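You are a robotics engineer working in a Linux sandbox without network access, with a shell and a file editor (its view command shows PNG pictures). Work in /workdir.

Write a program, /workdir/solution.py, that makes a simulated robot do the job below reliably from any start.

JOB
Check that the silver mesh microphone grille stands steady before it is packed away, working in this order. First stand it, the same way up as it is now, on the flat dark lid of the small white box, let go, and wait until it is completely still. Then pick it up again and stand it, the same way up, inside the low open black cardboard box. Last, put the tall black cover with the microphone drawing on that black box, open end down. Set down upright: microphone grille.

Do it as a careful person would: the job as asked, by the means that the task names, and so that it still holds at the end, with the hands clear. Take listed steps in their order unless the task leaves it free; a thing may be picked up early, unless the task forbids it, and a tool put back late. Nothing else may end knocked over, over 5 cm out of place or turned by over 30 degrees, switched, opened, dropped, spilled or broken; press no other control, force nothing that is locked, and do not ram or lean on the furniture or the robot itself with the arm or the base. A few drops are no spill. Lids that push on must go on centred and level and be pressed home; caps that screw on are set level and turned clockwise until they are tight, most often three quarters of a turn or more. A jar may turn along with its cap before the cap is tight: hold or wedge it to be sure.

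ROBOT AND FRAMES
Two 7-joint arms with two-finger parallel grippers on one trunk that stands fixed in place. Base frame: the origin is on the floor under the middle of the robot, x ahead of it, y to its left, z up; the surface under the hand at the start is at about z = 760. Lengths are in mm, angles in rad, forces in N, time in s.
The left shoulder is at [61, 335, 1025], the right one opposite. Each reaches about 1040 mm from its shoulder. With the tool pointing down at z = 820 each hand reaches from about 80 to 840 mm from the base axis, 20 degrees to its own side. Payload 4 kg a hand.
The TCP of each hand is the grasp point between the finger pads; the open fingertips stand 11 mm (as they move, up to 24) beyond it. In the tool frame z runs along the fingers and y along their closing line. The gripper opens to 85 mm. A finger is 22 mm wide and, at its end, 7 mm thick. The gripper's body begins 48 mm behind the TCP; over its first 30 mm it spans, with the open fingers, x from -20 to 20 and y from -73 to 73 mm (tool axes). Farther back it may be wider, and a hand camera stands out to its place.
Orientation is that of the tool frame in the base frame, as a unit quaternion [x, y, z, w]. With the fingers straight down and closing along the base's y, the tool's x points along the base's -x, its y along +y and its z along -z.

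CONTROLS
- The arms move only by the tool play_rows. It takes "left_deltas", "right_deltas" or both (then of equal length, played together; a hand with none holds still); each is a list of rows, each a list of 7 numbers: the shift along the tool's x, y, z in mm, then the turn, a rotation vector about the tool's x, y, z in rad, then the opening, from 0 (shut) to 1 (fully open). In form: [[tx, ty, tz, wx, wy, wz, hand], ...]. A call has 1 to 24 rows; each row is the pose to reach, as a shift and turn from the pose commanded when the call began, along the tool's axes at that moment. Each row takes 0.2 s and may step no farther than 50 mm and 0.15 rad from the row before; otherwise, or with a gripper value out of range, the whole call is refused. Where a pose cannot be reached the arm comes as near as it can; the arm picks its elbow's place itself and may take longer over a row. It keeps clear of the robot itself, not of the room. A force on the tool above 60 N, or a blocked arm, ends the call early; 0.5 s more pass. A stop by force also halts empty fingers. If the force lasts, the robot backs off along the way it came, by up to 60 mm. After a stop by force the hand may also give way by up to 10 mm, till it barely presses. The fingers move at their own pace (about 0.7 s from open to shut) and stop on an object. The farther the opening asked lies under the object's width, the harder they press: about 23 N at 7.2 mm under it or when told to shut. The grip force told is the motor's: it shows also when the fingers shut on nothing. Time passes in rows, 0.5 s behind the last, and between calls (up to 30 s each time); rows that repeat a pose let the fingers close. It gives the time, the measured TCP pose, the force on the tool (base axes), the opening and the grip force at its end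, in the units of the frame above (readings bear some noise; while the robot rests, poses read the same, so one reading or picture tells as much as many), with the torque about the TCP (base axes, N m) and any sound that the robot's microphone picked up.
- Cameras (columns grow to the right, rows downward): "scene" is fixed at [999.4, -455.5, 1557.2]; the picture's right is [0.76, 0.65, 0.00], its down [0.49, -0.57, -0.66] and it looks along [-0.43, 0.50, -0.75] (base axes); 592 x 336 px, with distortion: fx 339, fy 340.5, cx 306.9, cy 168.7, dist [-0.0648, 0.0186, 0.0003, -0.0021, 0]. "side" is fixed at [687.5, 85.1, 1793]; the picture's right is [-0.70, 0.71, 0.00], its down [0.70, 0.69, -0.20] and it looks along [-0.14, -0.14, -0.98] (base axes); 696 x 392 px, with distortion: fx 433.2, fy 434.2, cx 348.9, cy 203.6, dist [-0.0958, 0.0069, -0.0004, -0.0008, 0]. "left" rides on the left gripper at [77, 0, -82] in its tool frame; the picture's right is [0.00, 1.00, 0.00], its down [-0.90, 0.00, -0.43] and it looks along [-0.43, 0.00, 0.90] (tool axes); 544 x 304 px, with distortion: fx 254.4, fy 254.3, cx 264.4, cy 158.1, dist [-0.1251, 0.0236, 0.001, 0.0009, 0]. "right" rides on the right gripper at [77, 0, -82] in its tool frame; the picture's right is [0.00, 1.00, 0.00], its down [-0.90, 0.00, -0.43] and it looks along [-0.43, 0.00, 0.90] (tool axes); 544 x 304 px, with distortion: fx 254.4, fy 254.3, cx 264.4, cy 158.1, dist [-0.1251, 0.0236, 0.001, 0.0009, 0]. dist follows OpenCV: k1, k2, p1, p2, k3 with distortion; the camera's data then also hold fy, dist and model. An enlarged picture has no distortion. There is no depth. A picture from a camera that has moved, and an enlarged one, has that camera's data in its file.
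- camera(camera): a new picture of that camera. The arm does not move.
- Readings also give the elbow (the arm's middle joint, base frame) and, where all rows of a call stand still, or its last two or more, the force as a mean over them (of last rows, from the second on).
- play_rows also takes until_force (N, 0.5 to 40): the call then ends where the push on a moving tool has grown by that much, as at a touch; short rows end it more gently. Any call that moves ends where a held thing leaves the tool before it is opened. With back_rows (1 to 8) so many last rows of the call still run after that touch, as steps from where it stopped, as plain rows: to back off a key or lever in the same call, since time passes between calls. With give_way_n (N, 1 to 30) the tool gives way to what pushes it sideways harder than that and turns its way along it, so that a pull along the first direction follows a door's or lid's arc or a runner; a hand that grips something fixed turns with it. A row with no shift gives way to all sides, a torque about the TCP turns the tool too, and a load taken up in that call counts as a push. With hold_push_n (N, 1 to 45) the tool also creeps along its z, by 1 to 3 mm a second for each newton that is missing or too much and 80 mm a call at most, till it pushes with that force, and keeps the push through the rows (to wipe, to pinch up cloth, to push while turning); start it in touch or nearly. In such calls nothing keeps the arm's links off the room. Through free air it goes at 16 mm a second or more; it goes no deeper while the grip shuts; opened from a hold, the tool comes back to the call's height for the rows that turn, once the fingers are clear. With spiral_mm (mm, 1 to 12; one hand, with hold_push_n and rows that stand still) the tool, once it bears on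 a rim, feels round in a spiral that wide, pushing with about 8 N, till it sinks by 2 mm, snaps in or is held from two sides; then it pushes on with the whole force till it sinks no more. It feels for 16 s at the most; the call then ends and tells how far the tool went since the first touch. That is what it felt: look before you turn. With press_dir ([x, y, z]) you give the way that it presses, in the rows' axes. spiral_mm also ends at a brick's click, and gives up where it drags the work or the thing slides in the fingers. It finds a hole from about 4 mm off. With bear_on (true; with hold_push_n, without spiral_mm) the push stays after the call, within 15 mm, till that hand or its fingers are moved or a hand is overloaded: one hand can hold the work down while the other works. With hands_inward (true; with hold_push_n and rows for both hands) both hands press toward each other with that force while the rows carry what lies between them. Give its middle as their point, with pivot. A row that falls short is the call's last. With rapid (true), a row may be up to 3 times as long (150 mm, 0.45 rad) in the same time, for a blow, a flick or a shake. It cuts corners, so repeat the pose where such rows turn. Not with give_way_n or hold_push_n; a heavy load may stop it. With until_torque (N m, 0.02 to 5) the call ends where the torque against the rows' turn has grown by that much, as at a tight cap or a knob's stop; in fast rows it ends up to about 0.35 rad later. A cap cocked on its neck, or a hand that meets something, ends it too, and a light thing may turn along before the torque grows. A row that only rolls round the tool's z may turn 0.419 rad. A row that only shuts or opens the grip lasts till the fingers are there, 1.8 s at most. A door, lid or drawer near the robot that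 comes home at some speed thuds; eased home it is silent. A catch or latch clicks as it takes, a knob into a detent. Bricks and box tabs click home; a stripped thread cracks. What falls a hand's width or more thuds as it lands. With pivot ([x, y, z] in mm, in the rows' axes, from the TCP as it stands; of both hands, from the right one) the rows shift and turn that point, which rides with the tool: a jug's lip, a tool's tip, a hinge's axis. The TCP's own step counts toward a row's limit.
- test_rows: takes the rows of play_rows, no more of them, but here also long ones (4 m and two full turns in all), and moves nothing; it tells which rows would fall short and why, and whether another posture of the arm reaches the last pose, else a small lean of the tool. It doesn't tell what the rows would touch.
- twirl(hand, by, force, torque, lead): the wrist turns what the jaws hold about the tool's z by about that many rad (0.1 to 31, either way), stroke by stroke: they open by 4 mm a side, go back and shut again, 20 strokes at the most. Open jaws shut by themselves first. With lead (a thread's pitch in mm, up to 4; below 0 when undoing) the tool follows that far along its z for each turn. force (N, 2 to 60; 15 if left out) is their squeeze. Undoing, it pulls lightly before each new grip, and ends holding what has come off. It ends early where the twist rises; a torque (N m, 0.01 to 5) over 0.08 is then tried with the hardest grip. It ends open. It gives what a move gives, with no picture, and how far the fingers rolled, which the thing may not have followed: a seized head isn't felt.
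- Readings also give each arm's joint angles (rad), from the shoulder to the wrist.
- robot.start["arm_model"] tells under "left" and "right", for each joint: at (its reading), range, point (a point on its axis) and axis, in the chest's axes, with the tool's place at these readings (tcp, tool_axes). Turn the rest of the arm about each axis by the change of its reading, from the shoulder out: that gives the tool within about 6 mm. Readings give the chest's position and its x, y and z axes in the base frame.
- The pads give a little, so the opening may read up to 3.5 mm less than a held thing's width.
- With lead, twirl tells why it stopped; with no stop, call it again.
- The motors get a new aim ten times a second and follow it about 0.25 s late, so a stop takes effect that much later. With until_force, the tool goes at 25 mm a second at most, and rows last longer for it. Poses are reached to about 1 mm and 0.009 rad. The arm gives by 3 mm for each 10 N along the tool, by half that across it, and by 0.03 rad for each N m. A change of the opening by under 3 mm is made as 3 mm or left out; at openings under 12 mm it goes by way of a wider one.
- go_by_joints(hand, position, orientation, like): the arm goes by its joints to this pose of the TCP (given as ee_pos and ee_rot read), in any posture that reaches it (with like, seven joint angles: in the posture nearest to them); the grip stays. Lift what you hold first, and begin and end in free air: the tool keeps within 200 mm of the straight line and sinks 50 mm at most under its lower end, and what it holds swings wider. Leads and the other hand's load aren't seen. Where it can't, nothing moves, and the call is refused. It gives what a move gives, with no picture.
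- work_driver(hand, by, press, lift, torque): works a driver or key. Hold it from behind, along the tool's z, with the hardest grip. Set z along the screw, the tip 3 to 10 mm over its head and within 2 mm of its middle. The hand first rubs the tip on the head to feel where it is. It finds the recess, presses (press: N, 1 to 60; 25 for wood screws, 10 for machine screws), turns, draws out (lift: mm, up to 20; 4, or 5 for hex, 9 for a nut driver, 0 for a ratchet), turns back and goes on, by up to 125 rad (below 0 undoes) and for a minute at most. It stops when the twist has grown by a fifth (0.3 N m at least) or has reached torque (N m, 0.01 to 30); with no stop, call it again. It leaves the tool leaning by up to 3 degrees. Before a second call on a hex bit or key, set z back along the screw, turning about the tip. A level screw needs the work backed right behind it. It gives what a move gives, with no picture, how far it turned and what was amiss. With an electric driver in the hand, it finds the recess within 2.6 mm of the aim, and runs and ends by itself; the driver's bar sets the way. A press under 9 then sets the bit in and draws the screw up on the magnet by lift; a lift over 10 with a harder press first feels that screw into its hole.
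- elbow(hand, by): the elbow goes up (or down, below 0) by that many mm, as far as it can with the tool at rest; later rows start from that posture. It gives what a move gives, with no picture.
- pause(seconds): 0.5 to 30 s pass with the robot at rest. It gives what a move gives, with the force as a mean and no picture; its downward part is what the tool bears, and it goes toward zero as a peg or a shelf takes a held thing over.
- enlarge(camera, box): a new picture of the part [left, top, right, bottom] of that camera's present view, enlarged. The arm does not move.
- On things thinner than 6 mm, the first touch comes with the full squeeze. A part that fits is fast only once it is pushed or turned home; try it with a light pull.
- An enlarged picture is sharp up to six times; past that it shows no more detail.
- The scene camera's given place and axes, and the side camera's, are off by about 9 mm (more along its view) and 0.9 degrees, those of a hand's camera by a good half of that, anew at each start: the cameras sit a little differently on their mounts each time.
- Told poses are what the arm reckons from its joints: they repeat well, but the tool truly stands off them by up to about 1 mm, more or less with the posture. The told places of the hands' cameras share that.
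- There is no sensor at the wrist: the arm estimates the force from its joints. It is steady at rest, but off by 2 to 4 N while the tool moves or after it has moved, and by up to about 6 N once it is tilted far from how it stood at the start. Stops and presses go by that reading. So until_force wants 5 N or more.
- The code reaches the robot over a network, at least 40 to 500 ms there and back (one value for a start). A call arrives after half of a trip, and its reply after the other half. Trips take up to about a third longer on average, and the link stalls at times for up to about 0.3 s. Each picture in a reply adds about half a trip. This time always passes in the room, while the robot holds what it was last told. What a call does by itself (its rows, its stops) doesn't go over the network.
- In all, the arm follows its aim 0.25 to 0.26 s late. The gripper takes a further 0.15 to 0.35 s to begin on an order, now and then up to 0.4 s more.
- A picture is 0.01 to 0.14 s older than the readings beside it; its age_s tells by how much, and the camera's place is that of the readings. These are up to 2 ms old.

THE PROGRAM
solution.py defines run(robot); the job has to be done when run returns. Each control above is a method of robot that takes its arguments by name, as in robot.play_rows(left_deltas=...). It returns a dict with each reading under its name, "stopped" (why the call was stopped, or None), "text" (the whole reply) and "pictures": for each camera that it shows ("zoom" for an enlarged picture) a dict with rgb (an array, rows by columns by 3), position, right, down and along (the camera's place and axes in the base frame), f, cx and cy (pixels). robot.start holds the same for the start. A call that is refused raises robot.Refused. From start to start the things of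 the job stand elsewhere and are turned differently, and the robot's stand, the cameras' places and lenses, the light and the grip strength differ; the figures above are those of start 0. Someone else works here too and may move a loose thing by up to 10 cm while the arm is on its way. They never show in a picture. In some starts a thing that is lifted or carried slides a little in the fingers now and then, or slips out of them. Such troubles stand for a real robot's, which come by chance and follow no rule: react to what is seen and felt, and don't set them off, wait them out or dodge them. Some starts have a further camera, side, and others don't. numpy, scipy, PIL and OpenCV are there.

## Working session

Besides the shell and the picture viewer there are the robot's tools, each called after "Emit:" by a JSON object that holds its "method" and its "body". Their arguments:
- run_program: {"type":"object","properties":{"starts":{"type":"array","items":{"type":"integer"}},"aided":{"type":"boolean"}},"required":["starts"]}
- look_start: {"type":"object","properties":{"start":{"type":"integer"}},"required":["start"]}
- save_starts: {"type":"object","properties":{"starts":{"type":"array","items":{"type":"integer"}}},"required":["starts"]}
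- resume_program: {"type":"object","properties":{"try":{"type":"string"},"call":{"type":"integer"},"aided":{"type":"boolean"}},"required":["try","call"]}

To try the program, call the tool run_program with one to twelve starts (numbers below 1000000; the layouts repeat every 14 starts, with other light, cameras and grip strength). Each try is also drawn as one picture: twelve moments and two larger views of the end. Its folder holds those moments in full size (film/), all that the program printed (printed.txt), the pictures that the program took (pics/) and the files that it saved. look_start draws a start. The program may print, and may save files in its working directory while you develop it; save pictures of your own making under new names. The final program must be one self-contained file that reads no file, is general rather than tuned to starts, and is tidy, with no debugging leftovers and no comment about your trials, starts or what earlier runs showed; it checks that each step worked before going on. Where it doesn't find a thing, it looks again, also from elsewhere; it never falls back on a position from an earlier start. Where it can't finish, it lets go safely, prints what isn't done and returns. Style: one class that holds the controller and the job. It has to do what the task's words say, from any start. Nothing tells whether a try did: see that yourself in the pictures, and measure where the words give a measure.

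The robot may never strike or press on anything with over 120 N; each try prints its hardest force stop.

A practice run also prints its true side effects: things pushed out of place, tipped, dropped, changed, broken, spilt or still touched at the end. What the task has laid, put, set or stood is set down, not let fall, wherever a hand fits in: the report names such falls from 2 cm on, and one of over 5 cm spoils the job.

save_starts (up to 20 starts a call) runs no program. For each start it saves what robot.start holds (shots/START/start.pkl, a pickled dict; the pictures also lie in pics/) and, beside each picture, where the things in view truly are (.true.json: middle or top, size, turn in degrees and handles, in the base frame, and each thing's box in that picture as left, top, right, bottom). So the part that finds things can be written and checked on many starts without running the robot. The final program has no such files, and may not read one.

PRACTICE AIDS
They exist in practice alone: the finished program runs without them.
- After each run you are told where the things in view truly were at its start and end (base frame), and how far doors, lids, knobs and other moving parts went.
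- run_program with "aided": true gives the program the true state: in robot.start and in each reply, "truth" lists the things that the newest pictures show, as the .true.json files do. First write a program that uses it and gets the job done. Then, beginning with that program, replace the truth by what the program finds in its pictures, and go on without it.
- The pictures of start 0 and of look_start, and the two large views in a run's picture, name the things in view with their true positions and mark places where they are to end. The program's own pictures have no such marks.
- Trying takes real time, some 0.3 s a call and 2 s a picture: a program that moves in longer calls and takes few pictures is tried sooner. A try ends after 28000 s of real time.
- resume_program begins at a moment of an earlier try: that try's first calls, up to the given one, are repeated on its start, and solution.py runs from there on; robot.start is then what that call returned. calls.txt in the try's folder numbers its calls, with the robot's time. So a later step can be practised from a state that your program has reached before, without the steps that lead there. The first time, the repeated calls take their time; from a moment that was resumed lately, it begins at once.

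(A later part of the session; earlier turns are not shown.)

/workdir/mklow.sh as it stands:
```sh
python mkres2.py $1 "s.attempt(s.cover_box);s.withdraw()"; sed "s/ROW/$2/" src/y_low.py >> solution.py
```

```bash
cd /workdir && sed -n '18,70p' runs/048_start4083/log.txt | cut -c1-190 | sed 's/ q \[.*el / el /'
```

```text
 26 188.5    load cover pic 15 [ 473.3 -133.8  795.2] err [-0.1  1.2  0.2  0.   0.3  0. ] shift [ 0. -0.  0.] [0. 0. 0.]
 26 188.5 INDUCED
 27 193.4 play [ 626.1 -113.1  897.3] az -49 t 55 F [0.1, -1.4, 0.8] w 71.1 14.1 el 1300  
 27 193.4 PRINT Setback: induced
 28 195.1 paus [ 626.  -113.2  897.3] az -49 t 55 F [0.3, -1.3, 0.9] w 71.1 14.4 el 1300  
 34 195.1    load cover pic 21 [ 646.4 -138.6  764.3] err [ 4.9  3.7 -1.7 -0.   0.7  8. ] shift [-15.2  -1.4 -31.1] [-0.   1.  -1.6]
 35 198.7 play [ 626.1 -114.4  896.8] az -49 t 56 F [0.0, -0.4, 6.0] w 71.1 15.1 el 1299  
 36 200.3 paus [ 626.1 -114.5  896.8] az -49 t 56 F [0.0, -0.4, 6.0] w 71.1 14.5 el 1299  
 37 201.6 play [ 625.8 -114.6  894.7] az -49 t 55 F [-0.5, -0.8, 1.0] w 70.7 13.6 el 1298 STOP stopped in row 2 (left hand): the force on the tool chan
 38 202.8 play [ 626.1 -114.6  895. ] az -49 t 55 F [-0.5, -1.8, 0.8] w 85.1 0.1 el 1300  
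 39 204.2 play [ 626.4 -114.7  920. ] az -49 t 55 F [-0.4, -2.1, -1.9] w 85.1 0.0 el 1317  
 40 205.1 play [ 626.4 -114.7  920. ] az -49 t 55 F [-0.4, -2.4, -1.6] w 85.1 0.1 el 1317  
 41 206.4 play [ 626.5 -114.2  950.2] az -49 t 55 F [-0.6, -1.4, -0.3] w 85.1 0.0 el 1337  
 42 207.3 play [ 626.5 -114.2  949.7] az -49 t 55 F [-0.6, -1.5, -0.3] w 85.1 0.0 el 1336  
 43 208.1 play [ 626.5 -114.2  949.8] az -49 t 55 F [-0.5, -1.3, -0.2] w 85.1 0.0 el 1336  
 44 208.9 play [ 626.2 -114.7  969.8] az -49 t 55 F [0.3, -1.7, 1.4] w 85.1 0.1 el 1348  
 45 214.1 go_b [ 420.1  150.1 1090.6] az -110 t 20 F [-0.3, 0.2, -1.2] w 85.1 0.1 el 1413  
 47 217.8 go_b [ 380.4   19.8 1080.2] az -55 t 35 F [-0.8, -1.5, 0.4] w 85.1 0.1 el 1445  
 49 224.6 go_b [ 370.1  130.  1070.3] az 15 t 30 F [-0.5, -1.8, -0.7] w 85.1 0.0 el 1446  
 51 229.5 go_b [ 640.1 -130.7 1020.3] az -5 t 55 F [-0.2, 2.0, 1.7] w 85.1 0.1 el 1299  
 53 233.0 go_b [ 600.2   40.2 1040.3] az -25 t 52 F [1.0, -0.9, 2.1] w 85.1 0.0 el 1426  
 55 238.1 play [ 599.   -97.8 1038.8] az -45 t 54 F [0.6, -1.4, 2.2] w 85.1 0.1 el 1385  
 56 239.9 play [599.9 -98.5 984.4] az -45 t 54 F [-0.8, -0.5, -1.3] w 85.1 0.1 el 1370  
 57 239.9    see cover pic 27 [ 638.5 -149.6  762.1] err [ 0.7 -1.4 -2.   0.2  3.1  4. ] m 1.00 0.60 0.00
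 58 241.1 play [599.9 -98.4 984.2] az -45 t 54 F [-0.7, -0.6, -1.3] w 85.1 0.0 el 1370  
 59 242.3 play [ 606.5 -106.7  914.3] az -45 t 54 F [-0.1, -2.5, 0.5] w 85.1 0.2 el 1337  
 60 242.3    see cover pic 28 [ 638.3 -149.6  762.2] err [ 0.5 -1.5 -1.9  0.4  3.1  4. ] m 1.00 0.60 0.00
 61 245.5 play [ 612.8 -114.1  864. ] az -45 t 54 F [-1.1, 0.5, 2.7] w 85.1 0.2 el 1305  
 62 245.5    see cover pic 29 [ 638.3 -149.3  762.1] err [ 0.6 -1.1 -2.  -0.1  3.1  4. ] m 0.75 0.69 0.00
 63 247.1 play [ 612.9 -113.7  864.2] az -44 t 54 F [-0.7, 0.0, -0.3] w 70.3 6.9 el 1305  
 67 249.4 play [ 612.6 -114.   874.8] az -44 t 54 F [-0.2, -0.7, -2.7] w 70.3 7.2 el 1311  
 70 249.4    load cover pic 35 [ 637.8 -150.9  772.7] err [ 0.1 -1.8 -2.4  0.   3.2  3. ] shift [0. 0. 0.] [0. 0. 0.]
 71 251.6 play [ 613.1 -113.2  896.3] az -44 t 54 F [1.6, -1.7, 0.0] w 69.9 7.1 el 1323  
 77 251.6    load cover pic 41 [ 630.4 -142.6  790.9] err [ 0.9 -0.2 -1.6 -1.2  7.5  9. ] shift [-10.8  -0.8  -3.6] [-0.1  5.7 -0.9]
 78 255.8 play [ 670.  -121.9  895.1] az -23 t 60 F [0.9, -0.4, -0.6] w 69.9 6.4 el 1300  
 84 255.8    load cover pic 47 [ 711.6 -142.7  794.3] err [ 1.4 -0.3 -1.7 -0.3  0.7  2. ] shift [1.2 0.2 0.2] [0.  0.1 0.2]
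 85 259.5 play [ 669.8 -121.9  960.9] az -24 t 60 F [0.1, -0.5, 1.0] w 69.9 6.7 el 1334  
 86 260.3 play [ 671.6 -125.2  960.2] az -24 t 61 F [0.1, -0.1, 1.6] w 69.9 7.1 el 1331  
 89 260.3    load cover pic 50 [ 714.5 -145.6  859.8] err [ 1.4 -0.4 -2.2 -0.3  0.1  2. ] shift [0. 0. 0.] [0. 0. 0.]
 91 260.3    see black box pic 52 [890.8   4.3 760. ] err [-2.2 -0.7  0.   0.   0.   0. ] m 1.00 0.73 0.06
 92 264.3 play [770.9 -16.5 955.4] az -24 t 61 F [0.8, -2.6, -0.1] w 69.9 6.4 el 1325  
 95 264.3    load cover pic 55 [813.7 -37.1 855. ] err [ 1.7 -0.8 -2.  -0.3  0.2  2. ] shift [0. 0. 0.] [0. 0. 0.]
 96 267.3 play [849.5  25.3 932.8] az -24 t 61 F [-0.7, -2.8, -0.4] w 69.9 6.4 el 1279  
 97 268.9 play [833.2  16.5 923.4] az -39 t 65 F [1.5, -0.1, 1.8] w 69.9 6.8 el 1279  
103 268.9    load cover pic 61 [882.4   6.6 823.6] err [ 1.4 -1.2 -1.9 -0.2  7.3  7. ] shift [-5.8 -0.6 -3.2] [-0.   3.4  0.3]
104 273.2 play [833.7  16.9 909.4] az -41 t 69 F [0.8, -2.1, 2.2] w 69.9 6.8 el 1265  
105 274.5 play [839.   13.8 909.1] az -41 t 68 F [1.3, 0.4, 1.8] w 69.9 6.6 el 1261  
106 275.9 play [844.9  11.1 909.4] az -39 t 65 F [0.0, 0.2, 0.4] w 69.9 6.3 el 1265  
107 277.1 play [848.   16.5 908.9] az -39 t 64 F [-0.3, -0.3, 1.0] w 69.9 6.3 el 1264  
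108 279.4 play [852.   27.2 906.2] az -24 t 64 F [1.9, -1.2, -0.1] w 69.9 6.1 el 1259  
109 281.0 play [852.4  27.6 895.4] az -24 t 64 F [1.1, -1.7, 1.4] w 69.9 7.0 el 1253  
112 281.0    load cover pic 64 [894.5   6.3 794.2] err [ 0.9 -1.5 -1.8 -0.4  0.4  2. ] shift [0. 0. 0.] [0. 0. 0.]
113 284.7 play [852.7  27.7 862.7] az -24 t 65 F [-1.7, -1.7, 4.3] w 69.9 6.8 el 1230  
```

```bash
cd /workdir; cat src/c_vision.py; sh mk.sh; python -m pyflakes solution.py 2>&1 | head
```

```text
# ---------------------------------------------------------------- seeing

SHARP = 0.5


def lens_of(picture):
    return np.array([[picture['f'], 0, picture['cx']], [0, picture.get('fy', picture['f']), picture['cy']], [0, 0, 1]])


def make_view(picture, mount_error, desk_tint=None):
    """A picture without distortion, in log colours, with its camera's told and true pose."""
    colours = np.log(picture['rgb'].astype(np.float32) + 12)
    lens = lens_of(picture)
    if 'dist' in picture:
        taken, margin = lens, np.array([48, 28])
        lens = taken + np.pad(margin[:, None], ((0, 1), (2, 0)))
        size = tuple(int(n) for n in colours.shape[1::-1] + 2 * margin)
        maps = cv2.initUndistortRectifyMap(taken, np.array(picture['dist']), None, lens, size, cv2.CV_32FC1)
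        colours = sample(colours, maps)
    camera = pose(picture['position'])
    camera[:3, :3] = np.column_stack([picture['right'], picture['down'], picture['along']])
    brightness, tint = (colours @ BRIGHTNESS_AND_TINT).T
    desk_tone = np.array([np.nanpercentile(brightness, 75), np.nanmedian(tint) if desk_tint is None else desk_tint])
    return SimpleNamespace(colours=colours, lens=lens, told=camera, camera=camera @ mount_error,
                           desk_tone=desk_tone, blurred={})


def blank_fingers(view, tool, opening):
    half, tip = opening / 2, 11 + 13 * np.sqrt(1 - min(opening / 85, 1))
    pad = (half, tip + 2), (half + 10, tip + 2), (half, -20), (half + 16, -20)
    link = (half + 22, tip - 32), (half, tip - 40), (75, -55), (half / 2, -55)
    for side in (-1, 1):
        for outline, width in ((pad, 13), (link, 22)):
            blank(view, apply(tool, [(x, side * y, z) for x in (-width, width) for y, z in outline]))


def blank(view, points):
    """Leaves out of a view whatever the hull of these points hides."""
    hull = cv2.convexHull(np.clip(project(view, points), -2e4, 2e4).astype(np.int32))
    hidden = cv2.fillConvexPoly(np.zeros(view.colours.shape[:2], np.uint8), hull, 1)
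    view.colours[hidden > 0] = np.nan


def project(view, points):
    seen = apply(inverse(view.camera), points) @ view.lens.T
    return seen[..., :2] / np.maximum(seen[..., 2:], 1)


def project_all(view, poses, points):
    """Columns and rows (2 x points x poses) at which a thing's points show, for many poses."""
    matrices = (view.lens @ inverse(view.camera)[:3] @ poses).transpose(1, 2, 0).astype(np.float32)
    seen = np.c_[points, np.ones(len(points))].astype(np.float32) @ matrices
    return seen[:2] / np.maximum(seen[2], 1)


def faces_camera(view, poses, points, facing):
    cameras = np.einsum('nji,nj->in', poses[:, :3, :3], place(view.camera) - place(poses))
    return facing @ cameras > np.sum(facing * points, 1, keepdims=True)


def sample(image, pixels):
    """The colours at these columns and rows; NaN outside the picture."""
    return cv2.remap(image, pixels[0], pixels[1], cv2.INTER_LINEAR, borderValue=(np.nan,) * 3)


def blurred(view, sigma):
    if sigma not in view.blurred:
        valid = np.isfinite(view.colours).astype(np.float32)
        total, weight = (cv2.GaussianBlur(a, (0, 0), sigma) for a in (np.nan_to_num(view.colours), valid))
        view.blurred[sigma] = total / np.where(valid > 0, weight, np.nan)
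    return view.blurred[sigma]


def clarity(thing, poses, view, blur):
    """How clear (0 to 1) each edge piece is at each pose; NaN where it cannot be seen."""
    distance = np.linalg.norm(place(poses).mean(0) + thing.size[2] * UP - place(view.camera))
    gap = 2 ** (round(2 * np.log2(max(blur * view.lens[0, 0] / distance, 0.7))) / 2)
    pieces, count = thing.edges.shape[:2]
    pixels = project_all(view, poses, thing.edges.reshape(-1, 3))
    dx, dy = pixels[:, count - 1::count] - pixels[:, ::count]
    across = np.repeat(np.stack([dy, -dx]) * (gap / (np.hypot(dx, dy) + 1e-6)), count, 1)
    image = blurred(view, 0.7 * gap)
    steps = (sample(image, pixels + across) - sample(image, pixels - across)).reshape(pieces, count, -1, 3)
    size = lambda colour: np.sqrt(np.einsum('...i,...i', colour, colour))
    step = steps.mean(1)
    strength, scatter = size(step), size(steps - step[:, None]).mean(1)
    shows = faces_camera(view, poses, thing.edges[:, count // 2], thing.edge_facing)
    if thing is GRILLE:  # circles seen nearly edge-on would match any straight line
        sight = place(view.camera) - place(poses) - thing.size[2] * poses[:, :3, 2]
        shows &= np.sum(sight * poses[:, :3, 2], 1) > 0.35 * np.linalg.norm(sight, axis=1)
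    return np.where(shows, strength / (strength + scatter + 0.1), np.nan)


def off_tone(thing, poses, view):
    """How far (0 to 1) each spot is from its tone at each pose; NaN where it cannot be seen."""
    tone = sample(blurred(view, 2.0), project_all(view, poses, thing.spots)) @ BRIGHTNESS_AND_TINT - view.desk_tone
    miss = np.maximum(thing.tones[:, None, :2] - tone, tone - thing.tones[:, None, 2:]) * (4, 50)
    shows = faces_camera(view, poses, thing.spots, thing.spot_facing)
    return np.where(shows, np.clip(np.maximum(miss[..., 0], miss[..., 1]), 0, 1), np.nan)


def total(measure, poses, views):
    parts = np.array_split(poses, 1 + len(poses) // 500)
    return sum(np.concatenate([np.nansum(measure(part, view), 0) for part in parts]) for view in views)


def edge_merit(thing, poses, views, blur=SHARP, by_chance=0.3):
    return total(lambda part, view: clarity(thing, part, view, blur) - by_chance, poses, views)


def tone_merit(thing, poses, views):
    if not len(thing.spots):
        return np.zeros(len(poses))
    return total(lambda part, view: 0.25 - off_tone(thing, part, view), poses, views)


def varied(thing, at, changes):
    """Poses changed by (three shifts, three turns) in the thing's own axes, about the middle of its top."""
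    top = pose(thing.size[2] * UP)
    return at @ top @ pose(changes[..., :3], changes[..., 3:]) @ inverse(top)


def refine(thing, guess, views, freedom):
    """The pose near a guess that fits best; freedom is by how much it may be varied."""
    random = np.random.default_rng(0)
    best, scatter = np.zeros(6), np.diag(np.square(freedom, dtype=float))
    count = 70 * np.count_nonzero(freedom)
    for blur in np.r_[np.geomspace(max(freedom[0] / 2, SHARP), SHARP, 6), [SHARP] * 4]:
        changes = random.multivariate_normal(best, scatter, count)
        elite = changes[np.argsort(-edge_merit(thing, varied(thing, guess, changes), views, blur))[:count // 10]]
        best, scatter = elite.mean(0), 0.3 * scatter + 0.7 * np.cov(elite.T)
    return varied(thing, guess, best)


def refine_widely(thing, guess, views, freedom, factor, *further):
    """Like refine, but a clearly better fit up to factor times as far off, or among further poses, wins."""
    changes = np.random.default_rng(0).normal(size=(6000, 6)) * freedom * factor
    poses = np.concatenate([varied(thing, guess, changes), *further])
    rivals = poses[np.argsort(-edge_merit(thing, poses, views[:1], thing.size[1] / 45))[:5]]
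    fits = np.array([refine(thing, start, views, freedom) for start in (guess, *rivals)])
    merits = edge_merit(thing, fits, views)
    return fits[np.argmax(merits)] if merits.max() > 1.2 * merits[0] else fits[0]


def sagged(at, tool):
    """Poses that a load may come to by sinking and swinging forward in the fingers."""
    changes = np.random.default_rng(0).uniform((-20, 0, -44, 0, 0, 0), (12, 0, 0, 0, 60, 0), (8000, 6))
    pads = level(place(tool), heading_of(tool))
    return pads @ pose(changes[:, :3], changes[:, 3:]) @ inverse(pads) @ at


def may_rest(thing, poses):
    """Tells which poses are about upright, and on the desk or on one of the boxes."""
    lowest = place(poses)[:, 2] + (0 if thing.round else (poses[:, 2, :3] @ thing.corners.T).min(1))
    return (lowest > DESK - 8) & (lowest < DESK + 65) & (poses[:, 2, 2] > 0.77)


def refine_grille(at, view):
    """The grille's pose at any height and modest lean, if that fits clearly better than the given."""
    def merit(poses, blur=SHARP):
        return np.where(may_rest(GRILLE, poses), edge_merit(GRILLE, poses, [view], blur), -np.inf)

    random = np.random.default_rng(0)
    sight = apply(at, GRILLE.size[2] * UP) - place(view.camera)
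    spread = np.array([3, 3, 6, 14, 14, 0])
    poses = varied(GRILLE, at, random.normal(size=(15000, 6)) * spread * (1, 1, 0, 1, 1, 1))
    poses = shifted(poses, np.outer(random.uniform(-0.3, 0.3, len(poses)), sight))
    fits = np.array([refine(GRILLE, start, [view], spread / 3) for start in poses[np.argsort(-merit(poses, 1))[:8]]])
    best = refine(GRILLE, fits[np.argmax(merit(fits))], [view], spread / 9)
    if merit(best[None])[0] < 1.2 * merit(at[None])[0] or match(GRILLE, best, view)[1] < GRILLE.least_clarity + 0.1:
        return at
    best = straightened(GRILLE, best, 7)
    return best if apart(best, at) > 5 or lean_of(best) > 1 else at


def fallen(thing, near, views):
    """A thing's pose, standing or leaning on others, about where it was lost."""
    random = np.random.default_rng(0)
    spread, nudge, by_chance = (((25, 25, 25, 16, 16, 0), np.array([0.5, 0.5, 0.5, 1, 1, 0]), 0.45) if thing.round else
                                ((55, 55, 25, 6, 14, 16), np.array([1, 1, 1, 0.6, 0.6, 0.6]), 0.3))
    poses = varied(thing, near, random.normal(size=(100000, 6)) * spread)
    for scale, kept in ((6, 800), (4, 400), (3, 100), (2, 40)):
        poses = poses[may_rest(thing, poses)]
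        best = poses[np.argsort(-edge_merit(thing, poses, views, scale * nudge[0], by_chance))[:kept]]
        poses = varied(thing, best[:, None], random.normal(size=(8000 // kept, 6)) * scale * nudge).reshape(-1, 4, 4)
    return settled(straightened(thing, refine(thing, best[0], views, 2 * nudge), 7 if thing.round else 2.5), DESK)


def changed_places(before, after, count):
    """The places on the near part of the desk where views from the same lookouts differ most."""
    def seen(view):
        return sample(blurred(view, 1.0), np.moveaxis(project(view, grid), 2, 0).astype(np.float32)) - view.desk_tone[0]

    grid = np.dstack(np.meshgrid(np.arange(180, 720, 2), np.arange(-330, 480, 2), DESK + BAND))
    gaps = np.array([np.abs(seen(a) - seen(b)).mean(2) for a, b in zip(before, after)])
    change = cv2.GaussianBlur(np.nansum(gaps, 0) / (np.isfinite(gaps).sum(0) + 0.5), (0, 0), 6)
    for _ in range(count):
        spot = grid.reshape(-1, 3)[np.argmax(change)]
        change[np.linalg.norm(grid - spot, axis=2) < 45] = 0
        yield spot


def toppled(middle, reach, view):
    """The grille's pose on its side, with its middle within reach of a place, that fits a view from above best."""
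    steps = np.arange(-reach, reach + 1, 2.5)
    grid = np.reshape(np.meshgrid(steps, steps, 0, np.arange(0, 360, 8)), (4, -1)).T
    poses = level(middle + grid[:, :3], grid[:, 3]) @ pose((-BAND, 0, 0), (0, 90, 0))
    likely = poses[np.argsort(-edge_merit(GRILLE_FROM_SIDE, poses, [view], 1.2))[:12]]
    fits = np.array([refine(GRILLE_FROM_SIDE, start, [view], (0, 1.5, 1.5, 4, 0, 0)) for start in likely])
    return fits[np.argmax(edge_merit(GRILLE_FROM_SIDE, fits, [view]))]


def lies(at):
    return lean_of(at) > 65


def straightened(thing, at, most_lean=90):
    """Upright, with the top where it is, unless it leans by more than that."""
    top = thing.size[2] * UP
    return level(apply(at, top) - top, heading_of(at)) if lean_of(at) < most_lean else at


def settled(at, *heights):
    """An upright pose is put at whichever of these heights it nearly has."""
    gap = min((height - place(at)[2] for height in heights), key=abs)
    return shifted(at, gap * UP) if abs(gap) < 6 and lean_of(at) < 1 else at


def candidates(thing, views, centre, reach, count, heights=0):
    """The most promising upright poses within reach (x, y) of a centre and at such heights over it, best first."""
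    step, by_chance = (3, 0.5) if thing.round else (6, 0.3)
    freedom = np.array([step / 2, step / 2, 0, 0, 0, 0 if thing.round else 5])
    headings = 0 if thing.round else np.arange(-90, 90, 10)
    grid = np.reshape(np.meshgrid(*(np.arange(-r, r + 1, step) for r in reach), heights, headings), (4, -1)).T
    poses = level(centre + grid[:, :3], grid[:, 3])
    scores = tone_merit(thing, poses, views)
    if len(thing.spots):
        likely = np.argsort(-scores)[:len(poses) // 10]
        poses, scores = poses[likely], scores[likely]
    scores += edge_merit(thing, poses, views, 0.55 * step, by_chance)
    nudges = np.unique(list(product((-1, 0, 1), repeat=6)) * freedom * 2 / 3, axis=0)
    poses = varied(thing, poses[np.argsort(-scores)[:400], None], nudges).reshape(-1, 4, 4)
    scores = tone_merit(thing, poses, views) + edge_merit(thing, poses, views, 0.2 * step, by_chance)
    found = []
    for _ in range(count):
        best = poses[np.argmax(scores)]
        scores[np.linalg.norm(place(poses) - place(best), axis=1) < max(1.5 * step, reach[0] / 25)] = -np.inf
        found.append(refine(thing, best, views, freedom / 2))
    found = np.array(found)
    return found[np.argsort(-edge_merit(thing, found, views, SHARP, by_chance) - tone_merit(thing, found, views))]


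def match(thing, at, view):
    """(share of the edges facing the camera that are in sight, their mean clarity, mean tone miss)."""
    edges = clarity(thing, at[None], view, SHARP)
    edges = edges[np.isfinite(edges)]
    facing = faces_camera(view, at[None], thing.edges[:, 2], thing.edge_facing).sum()
    tones = off_tone(thing, at[None], view) if len(thing.spots) else np.zeros(0)
    return (len(edges) / facing, edges.sum() / max(len(edges), 1),
            np.nansum(tones) / max(np.isfinite(tones).sum(), 1))


def recognised(thing, at, view, least_in_sight=0.4):
    in_sight, clear, miss = match(thing, at, view)
    return in_sight > least_in_sight and clear > thing.least_clarity + 0.25 * np.clip(miss - 0.3, 0, 0.4)


def shift_in_view(thing, a, b, view):
    """By how much, across the line of sight, a thing's top differs between two poses."""
    top = thing.edges[thing.edges[..., 2] == thing.size[2]]
    pixels = np.linalg.norm(project(view, apply(a, top)) - project(view, apply(b, top)), axis=1)
    return np.max(pixels * np.linalg.norm(apply(a, top) - place(view.camera), axis=1)) / view.lens[0, 0]


def features(view):
    """Rays (camera axes) and descriptors of a view's distinctive points."""
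    grey = view.colours.mean(2) - view.desk_tone[0]
    mask = cv2.erode(np.isfinite(grey).astype(np.uint8), np.ones((9, 9), np.uint8))
    image = np.clip(170 + 100 * np.nan_to_num(grey), 0, 255).astype(np.uint8)
    sift = cv2.SIFT_create(1500, contrastThreshold=0.015, enable_precise_upscale=True)
    keys, marks = sift.detectAndCompute(image, mask)
    rays = np.array([(*key.pt, 1) for key in keys]) @ inverse(view.lens).T
    return rays, np.sqrt(marks / marks.sum(1, keepdims=True))


def mount_error(views):
    """How the camera truly sits against its told pose: so that rays to the same points meet."""
    pairs = []
    for (a, (rays_a, marks_a)), (b, (rays_b, marks_b)) in combinations([(v.told, features(v)) for v in views], 2):
        same = [(m.queryIdx, m.trainIdx) for m, other in cv2.BFMatcher().knnMatch(marks_a, marks_b, k=2)
                if m.distance < 0.8 * other.distance]
        if len(same) > 5 and apart(a, b) > 15:
            pairs.append((a, b, rays_a[np.array(same)[:, 0]], rays_b[np.array(same)[:, 1]]))

    def misses(x):
        error, result = pose(x[:3], x[3:]), []
        for a, b, rays_a, rays_b in pairs:
            a, b = a @ error, b @ error
            rays_a, rays_b = rays_a @ a[:3, :3].T, rays_b @ b[:3, :3].T
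            plane_a, plane_b = (np.cross(place(b) - place(a), rays) for rays in (rays_a, rays_b))
            result.append(np.sum(plane_a * rays_b, 1) / np.sqrt(np.sum(plane_a ** 2 + plane_b ** 2, 1)))
        return np.concatenate(result) * views[0].lens[0, 0]

    x, likely = np.zeros(6), np.array([5, 5, 5, 0.6, 0.6, 0.6])
    for pixels in (4, 1.5, 0.5, 0.25):
        kept = np.abs(misses(x)) < 4 * pixels
        x = least_squares(lambda x: np.r_[misses(x)[kept], x / likely * pixels], x,
                          loss='cauchy', f_scale=pixels, x_scale=likely).x
    return pose(x[:3], x[3:])
1194 solution.py
python3.13: No module named pyflakes
```

Emit:
{"method": "run_program", "body": {"starts": [80,81,82,83,84,85,86,87,88,89,90,91]}}

```text
start 80: the program ran to its end; ended at 240 s after 184 calls; force stops 0; side effects: none; picture: runs/049_start80/film.png
truly, at the start (base frame, mm): microphone grille middle [384.0, 81.0, 787.0], turned 144.0 degrees; cable box lid middle [868.0, -137.0, 807.0], turned -112.0 degrees; microphone box top [893.0, -45.0, 764.0], turned -115.0 degrees; microphone box lid middle [485.0, -84.0, 823.0], turned -8.0 degrees; microphone box middle [893.0, -45.0, 785.0], turned -115.0 degrees; music keyboard cord middle [621.0, -137.0, 768.0]; earphone case lid middle [430.0, 400.0, 779.0], turned to -0.0 degrees (shut 0.0, open 120.0); earphone case middle [430.0, 400.0, 766.0], turned -90.0 degrees; sticky note middle [834.0, 252.0, 1002.0], turned -112.0 degrees; top c piano key middle [662.0, -4.0, 783.0], turned to -0.0 degrees (shut 0.0, open 4.0); mouse pad middle [653.0, 284.0, 761.0], turned -118.0 degrees; high a piano key middle [681.0, 33.0, 783.0], turned to -0.0 degrees (shut 0.0, open 4.0);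 high b piano key middle [671.0, 14.0, 783.0], turned to -0.0 degrees (shut 0.0, open 4.0); high g piano key middle [693.0, 50.0, 783.0], turned to -0.0 degrees (shut 0.0, open 4.0)
truly, at the end (base frame, mm): microphone grille middle [880.0, -37.0, 791.0], turned -134.0 degrees; cable box lid middle [868.0, -138.0, 807.0], turned -112.0 degrees; microphone box top [894.0, -43.0, 764.0], turned -115.0 degrees; microphone box lid middle [895.0, -43.0, 827.0], turned 65.0 degrees; microphone box middle [894.0, -43.0, 785.0], turned -115.0 degrees; high a piano key middle [681.0, 33.0, 783.0], turned to -0.0 degrees (shut 0.0, open 4.0); high g piano key middle [693.0, 50.0, 783.0], turned to -0.0 degrees (shut 0.0, open 4.0); high b piano key middle [671.0, 14.0, 783.0], turned to -0.0 degrees (shut 0.0, open 4.0); high a sharp piano key middle [697.0, 8.0, 787.0], turned to -0.0 degrees (shut 0.0, open 4.0); high g sharp piano key middle [710.0, 25.0, 787.0], turned to -0.0 degrees (shut 0.0, open 4.0); top c piano key middle [662.0, -4.0, 783.0], turned to -0.0 degrees (shut 0.0, open 4.0); high f piano key middle [709.0, 65.0, 783.0], turned to -0.0 degrees (shut 0.0, open 4.0); high f sharp piano key middle [722.0, 41.0, 787.0], turned to -0.0 degrees (shut 0.0, open 4.0); high e piano key middle [720.0, 79.0, 783.0], turned to -0.0 degrees (shut 0.0, open 4.0); high d piano key middle [730.0, 99.0, 783.0], turned to -0.0 degrees (shut 0.0, open 4.0); high d sharp piano key middle [746.0, 74.0, 787.0], turned to -0.0 degrees (shut 0.0, open 4.0)
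truly, parts that move: earphone case lid turns from 0 (shut) to 120 (open) degrees: -0 at the start, -0 to -0 on the way, -0 at the end; top c piano key turns from 0 (shut) to 4 (open) degrees: -0 at the start, -0 to -0 on the way, -0 at the end; high a piano key turns from 0 (shut) to 4 (open) degrees: -0 at the start, -0 to -0 on the way, -0 at the end; high b piano key turns from 0 (shut) to 4 (open) degrees: -0 at the start, -0 to -0 on the way, -0 at the end; high g piano key turns from 0 (shut) to 4 (open) degrees: -0 at the start, -0 to -0 on the way, -0 at the end; high f piano key turns from 0 (shut) to 4 (open) degrees: -0 at the start, -0 to -0 on the way, -0 at the end; high a sharp piano key turns from 0 (shut) to 4 (open) degrees: -0 at the start, -0 to -0 on the way, -0 at the end; high e piano key turns from 0 (shut) to 4 (open) degrees: -0 at the start, -0 to -0 on the way, -0 at the end
Done: the grille stood steady and is packed under its cover.

start 81: the program ran to its end; ended at 303 s after 178 calls; force stops 0; side effects: none; picture: runs/049_start81/film.png
truly, at the start (base frame, mm): microphone grille middle [416.0, 24.0, 787.0], turned 146.0 degrees; cable box lid middle [868.0, -88.0, 807.0], turned -112.0 degrees; microphone box top [893.0, 5.0, 764.0], turned -115.0 degrees; microphone box lid middle [515.0, -15.0, 823.0], turned -19.0 degrees; microphone box middle [893.0, 5.0, 785.0], turned -115.0 degrees; music keyboard cord middle [621.0, -87.0, 768.0]; top c piano key middle [662.0, 46.0, 783.0], turned to -0.0 degrees (shut 0.0, open 4.0); high b piano key middle [671.0, 63.0, 783.0], turned to -0.0 degrees (shut 0.0, open 4.0); earphone case lid middle [430.0, 450.0, 779.0], turned to -0.0 degrees (shut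 0.0, open 120.0); high a piano key middle [681.0, 83.0, 783.0], turned to -0.0 degrees (shut 0.0, open 4.0); high g piano key middle [693.0, 100.0, 783.0], turned to -0.0 degrees (shut 0.0, open 4.0); earphone case middle [430.0, 450.0, 766.0], turned -90.0 degrees; high f piano key middle [709.0, 114.0, 783.0], turned to -0.0 degrees (shut 0.0, open 4.0); high a sharp piano key middle [697.0, 58.0, 787.0], turned to -0.0 degrees (shut 0.0, open 4.0); mouse pad middle [653.0, 334.0, 761.0], turned -118.0 degrees; high e piano key middle [720.0, 129.0, 783.0], turned to -0.0 degrees (shut 0.0, open 4.0)
truly, at the end (base frame, mm): microphone grille middle [882.0, 15.0, 791.0], turned -166.0 degrees; cable box lid middle [868.0, -88.0, 807.0], turned -112.0 degrees; microphone box top [895.0, 7.0, 764.0], turned -115.0 degrees; microphone box lid middle [896.0, 6.0, 827.0], turned 65.0 degrees; microphone box middle [895.0, 7.0, 785.0], turned -115.0 degrees; high a piano key middle [681.0, 83.0, 783.0], turned to -0.0 degrees (shut 0.0, open 4.0); high g piano key middle [693.0, 100.0, 783.0], turned to -0.0 degrees (shut 0.0, open 4.0); high b piano key middle [671.0, 63.0, 783.0], turned to -0.0 degrees (shut 0.0, open 4.0); high a sharp piano key middle [697.0, 58.0, 787.0], turned to -0.0 degrees (shut 0.0, open 4.0); top c piano key middle [662.0, 46.0, 783.0], turned to -0.0 degrees (shut 0.0, open 4.0); high g sharp piano key middle [710.0, 75.0, 787.0], turned to -0.0 degrees (shut 0.0, open 4.0); high f piano key middle [709.0, 114.0, 783.0], turned to -0.0 degrees (shut 0.0, open 4.0); high f sharp piano key middle [722.0, 91.0, 787.0], turned to -0.0 degrees (shut 0.0, open 4.0); high e piano key middle [720.0, 129.0, 783.0], turned to -0.0 degrees (shut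 0.0, open 4.0); high d piano key middle [730.0, 149.0, 783.0], turned to -0.0 degrees (shut 0.0, open 4.0); high d sharp piano key middle [746.0, 124.0, 787.0], turned to -0.0 degrees (shut 0.0, open 4.0)
truly, parts that move: top c piano key turns from 0 (shut) to 4 (open) degrees: -0 at the start, -0 to -0 on the way, -0 at the end; high b piano key turns from 0 (shut) to 4 (open) degrees: -0 at the start, -0 to -0 on the way, -0 at the end; earphone case lid turns from 0 (shut) to 120 (open) degrees: -0 at the start, -0 to -0 on the way, -0 at the end; high a piano key turns from 0 (shut) to 4 (open) degrees: -0 at the start, -0 to -0 on the way, -0 at the end; high g piano key turns from 0 (shut) to 4 (open) degrees: -0 at the start, -0 to -0 on the way, -0 at the end; high f piano key turns from 0 (shut) to 4 (open) degrees: -0 at the start, -0 to -0 on the way, -0 at the end; high a sharp piano key turns from 0 (shut) to 4 (open) degrees: -0 at the start, -0 to -0 on the way, -0 at the end; high e piano key turns from 0 (shut) to 4 (open) degrees: -0 at the start, -0 to -0 on the way, -0 at the end
Done: the grille stood steady and is packed under its cover.

start 82: the program ran to its end; ended at 429 s after 280 calls; force stops 0; side effects: none; picture: runs/049_start82/film.png
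truly, at the start (base frame, mm): microphone grille middle [351.0, 171.0, 787.0], turned -150.0 degrees; cable box lid middle [868.0, -37.0, 807.0], turned -112.0 degrees; microphone box top [893.0, 55.0, 764.0], turned -115.0 degrees; microphone box lid middle [482.0, -70.0, 823.0], turned 139.0 degrees; microphone box middle [893.0, 55.0, 785.0], turned -115.0 degrees; high a piano key middle [681.0, 133.0, 783.0], turned to -0.0 degrees (shut 0.0, open 4.0); high b piano key middle [671.0, 114.0, 783.0], turned to -0.0 degrees (shut 0.0, open 4.0); high g piano key middle [693.0, 150.0, 783.0], turned to -0.0 degrees (shut 0.0, open 4.0); top c piano key middle [662.0, 96.0, 783.0], turned to -0.0 degrees (shut 0.0, open 4.0); high f piano key middle [709.0, 165.0, 783.0], turned to -0.0 degrees (shut 0.0, open 4.0); high e piano key middle [720.0, 179.0, 783.0], turned to -0.0 degrees (shut 0.0, open 4.0); high a sharp piano key middle [697.0, 108.0, 787.0], turned to -0.0 degrees (shut 0.0, open 4.0); high d piano key middle [730.0, 199.0, 783.0], turned to -0.0 degrees (shut 0.0, open 4.0); mouse pad middle [653.0, 384.0, 761.0], turned -118.0 degrees; high g sharp piano key middle [710.0, 125.0, 787.0], turned to -0.0 degrees (shut 0.0, open 4.0); high f sharp piano key middle [722.0, 141.0, 787.0], turned to -0.0 degrees (shut 0.0, open 4.0)
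truly, at the end (base frame, mm): microphone grille middle [883.0, 64.0, 791.0], turned -90.0 degrees; cable box lid middle [868.0, -39.0, 807.0], turned -112.0 degrees; microphone box top [896.0, 57.0, 764.0], turned -115.0 degrees; microphone box lid middle [897.0, 56.0, 827.0], turned -115.0 degrees; microphone box middle [896.0, 57.0, 785.0], turned -115.0 degrees; high a piano key middle [681.0, 133.0, 783.0], turned to -0.0 degrees (shut 0.0, open 4.0); high g piano key middle [693.0, 150.0, 783.0], turned to -0.0 degrees (shut 0.0, open 4.0); high b piano key middle [671.0, 114.0, 783.0], turned to -0.0 degrees (shut 0.0, open 4.0); high a sharp piano key middle [697.0, 108.0, 787.0], turned to -0.0 degrees (shut 0.0, open 4.0); top c piano key middle [662.0, 96.0, 783.0], turned to -0.0 degrees (shut 0.0, open 4.0); high g sharp piano key middle [710.0, 125.0, 787.0], turned to -0.0 degrees (shut 0.0, open 4.0); high f piano key middle [709.0, 165.0, 783.0], turned to -0.0 degrees (shut 0.0, open 4.0); high f sharp piano key middle [722.0, 141.0, 787.0], turned to -0.0 degrees (shut 0.0, open 4.0); high e piano key middle [720.0, 179.0, 783.0], turned to -0.0 degrees (shut 0.0, open 4.0); high d piano key middle [730.0, 199.0, 783.0], turned to -0.0 degrees (shut 0.0, open 4.0); high d sharp piano key middle [746.0, 174.0, 787.0], turned to -0.0 degrees (shut 0.0, open 4.0)
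truly, parts that move: high a piano key turns from 0 (shut) to 4 (open) degrees: -0 at the start, -0 to -0 on the way, -0 at the end; high b piano key turns from 0 (shut) to 4 (open) degrees: -0 at the start, -0 to -0 on the way, -0 at the end; high g piano key turns from 0 (shut) to 4 (open) degrees: -0 at the start, -0 to -0 on the way, -0 at the end; top c piano key turns from 0 (shut) to 4 (open) degrees: -0 at the start, -0 to -0 on the way, -0 at the end; high f piano key turns from 0 (shut) to 4 (open) degrees: -0 at the start, -0 to -0 on the way, -0 at the end; high e piano key turns from 0 (shut) to 4 (open) degrees: -0 at the start, -0 to -0 on the way, -0 at the end; high a sharp piano key turns from 0 (shut) to 4 (open) degrees: -0 at the start, -0 to -0 on the way, -0 at the end; high d piano key turns from 0 (shut) to 4 (open) degrees: -0 at the start, -0 to -0 on the way, -0 at the end
Setback: the hand did not get through: stopped in row 15 (left hand): the held thing left the tool; the commanded pose is now the measured one
Done: the grille stood steady and is packed under its cover.

start 83: the program ran to its end; ended at 563 s after 359 calls; force stops 0; side effects: none; picture: runs/049_start83/film.png
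truly, at the start (base frame, mm): microphone grille middle [285.0, -6.0, 787.0], turned -7.0 degrees; cable box lid middle [868.0, -138.0, 807.0], turned -112.0 degrees; microphone box top [893.0, -45.0, 764.0], turned -115.0 degrees; microphone box lid middle [478.0, -126.0, 823.0], turned -1.0 degrees; microphone box middle [893.0, -45.0, 785.0], turned -115.0 degrees; music keyboard cord middle [621.0, -137.0, 768.0]; top c piano key middle [662.0, -4.0, 783.0], turned to -0.0 degrees (shut 0.0, open 4.0); high b piano key middle [671.0, 13.0, 783.0], turned to -0.0 degrees (shut 0.0, open 4.0); high a piano key middle [681.0, 33.0, 783.0], turned to -0.0 degrees (shut 0.0, open 4.0); high g piano key middle [693.0, 50.0, 783.0], turned to -0.0 degrees (shut 0.0, open 4.0); high a sharp piano key middle [697.0, 8.0, 787.0], turned to -0.0 degrees (shut 0.0, open 4.0); high f piano key middle [709.0, 64.0, 783.0], turned to -0.0 degrees (shut 0.0, open 4.0); high g sharp piano key middle [710.0, 25.0, 787.0], turned to -0.0 degrees (shut 0.0, open 4.0); high e piano key middle [720.0, 79.0, 783.0], turned to -0.0 degrees (shut 0.0, open 4.0); high f sharp piano key middle [722.0, 41.0, 787.0], turned to -0.0 degrees (shut 0.0, open 4.0); high d piano key middle [730.0, 99.0, 783.0], turned to -0.0 degrees (shut 0.0, open 4.0)
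truly, at the end (base frame, mm): microphone grille middle [882.0, -37.0, 791.0], turned 47.0 degrees; cable box lid middle [868.0, -139.0, 807.0], turned -112.0 degrees; microphone box top [895.0, -43.0, 764.0], turned -115.0 degrees; microphone box lid middle [896.0, -44.0, 827.0], turned 65.0 degrees; microphone box middle [895.0, -43.0, 785.0], turned -115.0 degrees; high a piano key middle [681.0, 33.0, 783.0], turned to -0.0 degrees (shut 0.0, open 4.0); high g piano key middle [693.0, 50.0, 783.0], turned to -0.0 degrees (shut 0.0, open 4.0); high b piano key middle [671.0, 13.0, 783.0], turned to -0.0 degrees (shut 0.0, open 4.0); high a sharp piano key middle [697.0, 8.0, 787.0], turned to -0.0 degrees (shut 0.0, open 4.0); high g sharp piano key middle [710.0, 25.0, 787.0], turned to -0.0 degrees (shut 0.0, open 4.0); top c piano key middle [662.0, -4.0, 783.0], turned to -0.0 degrees (shut 0.0, open 4.0); high f piano key middle [709.0, 64.0, 783.0], turned to -0.0 degrees (shut 0.0, open 4.0); high f sharp piano key middle [722.0, 41.0, 787.0], turned to -0.0 degrees (shut 0.0, open 4.0); high e piano key middle [720.0, 79.0, 783.0], turned to -0.0 degrees (shut 0.0, open 4.0); high d piano key middle [730.0, 99.0, 783.0], turned to -0.0 degrees (shut 0.0, open 4.0); high d sharp piano key middle [746.0, 74.0, 787.0], turned to -0.0 degrees (shut 0.0, open 4.0)
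truly, parts that move: top c piano key turns from 0 (shut) to 4 (open) degrees: -0 at the start, -0 to -0 on the way, -0 at the end; high b piano key turns from 0 (shut) to 4 (open) degrees: -0 at the start, -0 to -0 on the way, -0 at the end; high a piano key turns from 0 (shut) to 4 (open) degrees: -0 at the start, -0 to -0 on the way, -0 at the end; high g piano key turns from 0 (shut) to 4 (open) degrees: -0 at the start, -0 to -0 on the way, -0 at the end; high a sharp piano key turns from 0 (shut) to 4 (open) degrees: -0 at the start, -0 to -0 on the way, -0 at the end; high f piano key turns from 0 (shut) to 4 (open) degrees: -0 at the start, -0 to -0 on the way, -0 at the end; high g sharp piano key turns from 0 (shut) to 4 (open) degrees: -0 at the start, -0 to -0 on the way, -0 at the end; high e piano key turns from 0 (shut) to 4 (open) degrees: -0 at the start, -0 to -0 on the way, -0 at the end
Setback: the hand did not get through: stopped in row 6 (left hand): the held thing left the tool; the commanded pose is now the measured one
Setback: the hand did not get through: stopped in row 6 (left hand): the held thing left the tool; the commanded pose is now the measured one
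Setback: the hand did not get through: stopped in row 9 (left hand): the held thing left the tool; the commanded pose is now the measured one
Done: the grille stood steady and is packed under its cover.

start 84: the program ran to its end; ended at 237 s after 172 calls; force stops 0; side effects: none; picture: runs/049_start84/film.png
truly, at the start (base frame, mm): microphone grille middle [462.0, 9.0, 787.0], turned -81.0 degrees; cable box lid middle [868.0, -87.0, 807.0], turned -112.0 degrees; microphone box top [893.0, 5.0, 764.0], turned -115.0 degrees; microphone box lid middle [480.0, -93.0, 823.0], turned -113.0 degrees; microphone box middle [893.0, 5.0, 785.0], turned -115.0 degrees; top c piano key middle [662.0, 46.0, 783.0], turned to -0.0 degrees (shut 0.0, open 4.0); high b piano key middle [671.0, 64.0, 783.0], turned to -0.0 degrees (shut 0.0, open 4.0); high a piano key middle [681.0, 83.0, 783.0], turned to -0.0 degrees (shut 0.0, open 4.0); high g piano key middle [693.0, 100.0, 783.0], turned to -0.0 degrees (shut 0.0, open 4.0); high a sharp piano key middle [697.0, 58.0, 787.0], turned to -0.0 degrees (shut 0.0, open 4.0); high f piano key middle [709.0, 115.0, 783.0], turned to -0.0 degrees (shut 0.0, open 4.0); high g sharp piano key middle [710.0, 75.0, 787.0], turned to -0.0 degrees (shut 0.0, open 4.0); high f sharp piano key middle [722.0, 91.0, 787.0], turned to -0.0 degrees (shut 0.0, open 4.0); high e piano key middle [720.0, 129.0, 783.0], turned to -0.0 degrees (shut 0.0, open 4.0); high d piano key middle [730.0, 149.0, 783.0], turned to -0.0 degrees (shut 0.0, open 4.0); music keyboard cord middle [621.0, -87.0, 768.0]
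truly, at the end (base frame, mm): microphone grille middle [883.0, 13.0, 791.0], turned -29.0 degrees; cable box lid middle [868.0, -88.0, 807.0], turned -112.0 degrees; microphone box top [896.0, 7.0, 764.0], turned -115.0 degrees; microphone box lid middle [896.0, 7.0, 827.0], turned -115.0 degrees; microphone box middle [896.0, 7.0, 785.0], turned -115.0 degrees; high a piano key middle [681.0, 83.0, 783.0], turned to -0.0 degrees (shut 0.0, open 4.0); high g piano key middle [693.0, 100.0, 783.0], turned to -0.0 degrees (shut 0.0, open 4.0); high b piano key middle [671.0, 64.0, 783.0], turned to -0.0 degrees (shut 0.0, open 4.0); high a sharp piano key middle [697.0, 58.0, 787.0], turned to -0.0 degrees (shut 0.0, open 4.0); high g sharp piano key middle [710.0, 75.0, 787.0], turned to -0.0 degrees (shut 0.0, open 4.0); top c piano key middle [662.0, 46.0, 783.0], turned to -0.0 degrees (shut 0.0, open 4.0); high f piano key middle [709.0, 115.0, 783.0], turned to -0.0 degrees (shut 0.0, open 4.0); high f sharp piano key middle [722.0, 91.0, 787.0], turned to -0.0 degrees (shut 0.0, open 4.0); high e piano key middle [720.0, 129.0, 783.0], turned to -0.0 degrees (shut 0.0, open 4.0); high d piano key middle [730.0, 149.0, 783.0], turned to -0.0 degrees (shut 0.0, open 4.0); high d sharp piano key middle [746.0, 124.0, 787.0], turned to -0.0 degrees (shut 0.0, open 4.0)
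truly, parts that move: top c piano key turns from 0 (shut) to 4 (open) degrees: -0 at the start, -0 to -0 on the way, -0 at the end; high b piano key turns from 0 (shut) to 4 (open) degrees: -0 at the start, -0 to -0 on the way, -0 at the end; high a piano key turns from 0 (shut) to 4 (open) degrees: -0 at the start, -0 to -0 on the way, -0 at the end; high g piano key turns from 0 (shut) to 4 (open) degrees: -0 at the start, -0 to -0 on the way, -0 at the end; high a sharp piano key turns from 0 (shut) to 4 (open) degrees: -0 at the start, -0 to -0 on the way, -0 at the end; high f piano key turns from 0 (shut) to 4 (open) degrees: -0 at the start, -0 to -0 on the way, -0 at the end; high g sharp piano key turns from 0 (shut) to 4 (open) degrees: -0 at the start, -0 to -0 on the way, -0 at the end; high f sharp piano key turns from 0 (shut) to 4 (open) degrees: -0 at the start, -0 to -0 on the way, -0 at the end
Done: the grille stood steady and is packed under its cover.

start 85: the program ran to its end; ended at 239 s after 183 calls; force stops 0; side effects: none; picture: runs/049_start85/film.png
truly, at the start (base frame, mm): microphone grille middle [332.0, 6.0, 787.0], turned 163.0 degrees; cable box lid middle [868.0, -138.0, 807.0], turned -112.0 degrees; microphone box top [893.0, -45.0, 764.0], turned -115.0 degrees; microphone box lid middle [488.0, -244.0, 823.0], turned -22.0 degrees; microphone box middle [893.0, -45.0, 785.0], turned -115.0 degrees; top c piano key middle [662.0, -4.0, 783.0], turned to -0.0 degrees (shut 0.0, open 4.0); high b piano key middle [671.0, 13.0, 783.0], turned to -0.0 degrees (shut 0.0, open 4.0); high a piano key middle [681.0, 33.0, 783.0], turned to -0.0 degrees (shut 0.0, open 4.0); high g piano key middle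 [693.0, 50.0, 783.0], turned to -0.0 degrees (shut 0.0, open 4.0); high f piano key middle [709.0, 64.0, 783.0], turned to -0.0 degrees (shut 0.0, open 4.0); high a sharp piano key middle [697.0, 8.0, 787.0], turned to -0.0 degrees (shut 0.0, open 4.0); high g sharp piano key middle [710.0, 25.0, 787.0], turned to -0.0 degrees (shut 0.0, open 4.0); high e piano key middle [720.0, 79.0, 783.0], turned to -0.0 degrees (shut 0.0, open 4.0); high f sharp piano key middle [722.0, 41.0, 787.0], turned to -0.0 degrees (shut 0.0, open 4.0); high d piano key middle [730.0, 99.0, 783.0], turned to -0.0 degrees (shut 0.0, open 4.0); mouse pad middle [653.0, 284.0, 761.0], turned -118.0 degrees
truly, at the end (base frame, mm): microphone grille middle [883.0, -35.0, 791.0], turned -128.0 degrees; cable box lid middle [868.0, -138.0, 807.0], turned -112.0 degrees; microphone box top [896.0, -43.0, 764.0], turned -115.0 degrees; microphone box lid middle [897.0, -44.0, 827.0], turned 65.0 degrees; microphone box middle [896.0, -43.0, 785.0], turned -115.0 degrees; high a piano key middle [681.0, 33.0, 783.0], turned to -0.0 degrees (shut 0.0, open 4.0); high g piano key middle [693.0, 50.0, 783.0], turned to -0.0 degrees (shut 0.0, open 4.0); high b piano key middle [671.0, 13.0, 783.0], turned to -0.0 degrees (shut 0.0, open 4.0); high a sharp piano key middle [697.0, 8.0, 787.0], turned to -0.0 degrees (shut 0.0, open 4.0); high g sharp piano key middle [710.0, 25.0, 787.0], turned to -0.0 degrees (shut 0.0, open 4.0); top c piano key middle [662.0, -4.0, 783.0], turned to -0.0 degrees (shut 0.0, open 4.0); high f piano key middle [709.0, 64.0, 783.0], turned to -0.0 degrees (shut 0.0, open 4.0); high f sharp piano key middle [722.0, 41.0, 787.0], turned to -0.0 degrees (shut 0.0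, open 4.0); high e piano key middle [720.0, 79.0, 783.0], turned to -0.0 degrees (shut 0.0, open 4.0); high d piano key middle [730.0, 99.0, 783.0], turned to -0.0 degrees (shut 0.0, open 4.0); high d sharp piano key middle [746.0, 74.0, 787.0], turned to -0.0 degrees (shut 0.0, open 4.0)
truly, parts that move: top c piano key turns from 0 (shut) to 4 (open) degrees: -0 at the start, -0 to -0 on the way, -0 at the end; high b piano key turns from 0 (shut) to 4 (open) degrees: -0 at the start, -0 to -0 on the way, -0 at the end; high a piano key turns from 0 (shut) to 4 (open) degrees: -0 at the start, -0 to -0 on the way, -0 at the end; high g piano key turns from 0 (shut) to 4 (open) degrees: -0 at the start, -0 to -0 on the way, -0 at the end; high f piano key turns from 0 (shut) to 4 (open) degrees: -0 at the start, -0 to -0 on the way, -0 at the end; high a sharp piano key turns from 0 (shut) to 4 (open) degrees: -0 at the start, -0 to -0 on the way, -0 at the end; high g sharp piano key turns from 0 (shut) to 4 (open) degrees: -0 at the start, -0 to -0 on the way, -0 at the end; high e piano key turns from 0 (shut) to 4 (open) degrees: -0 at the start, -0 to -0 on the way, -0 at the end
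Done: the grille stood steady and is packed under its cover.

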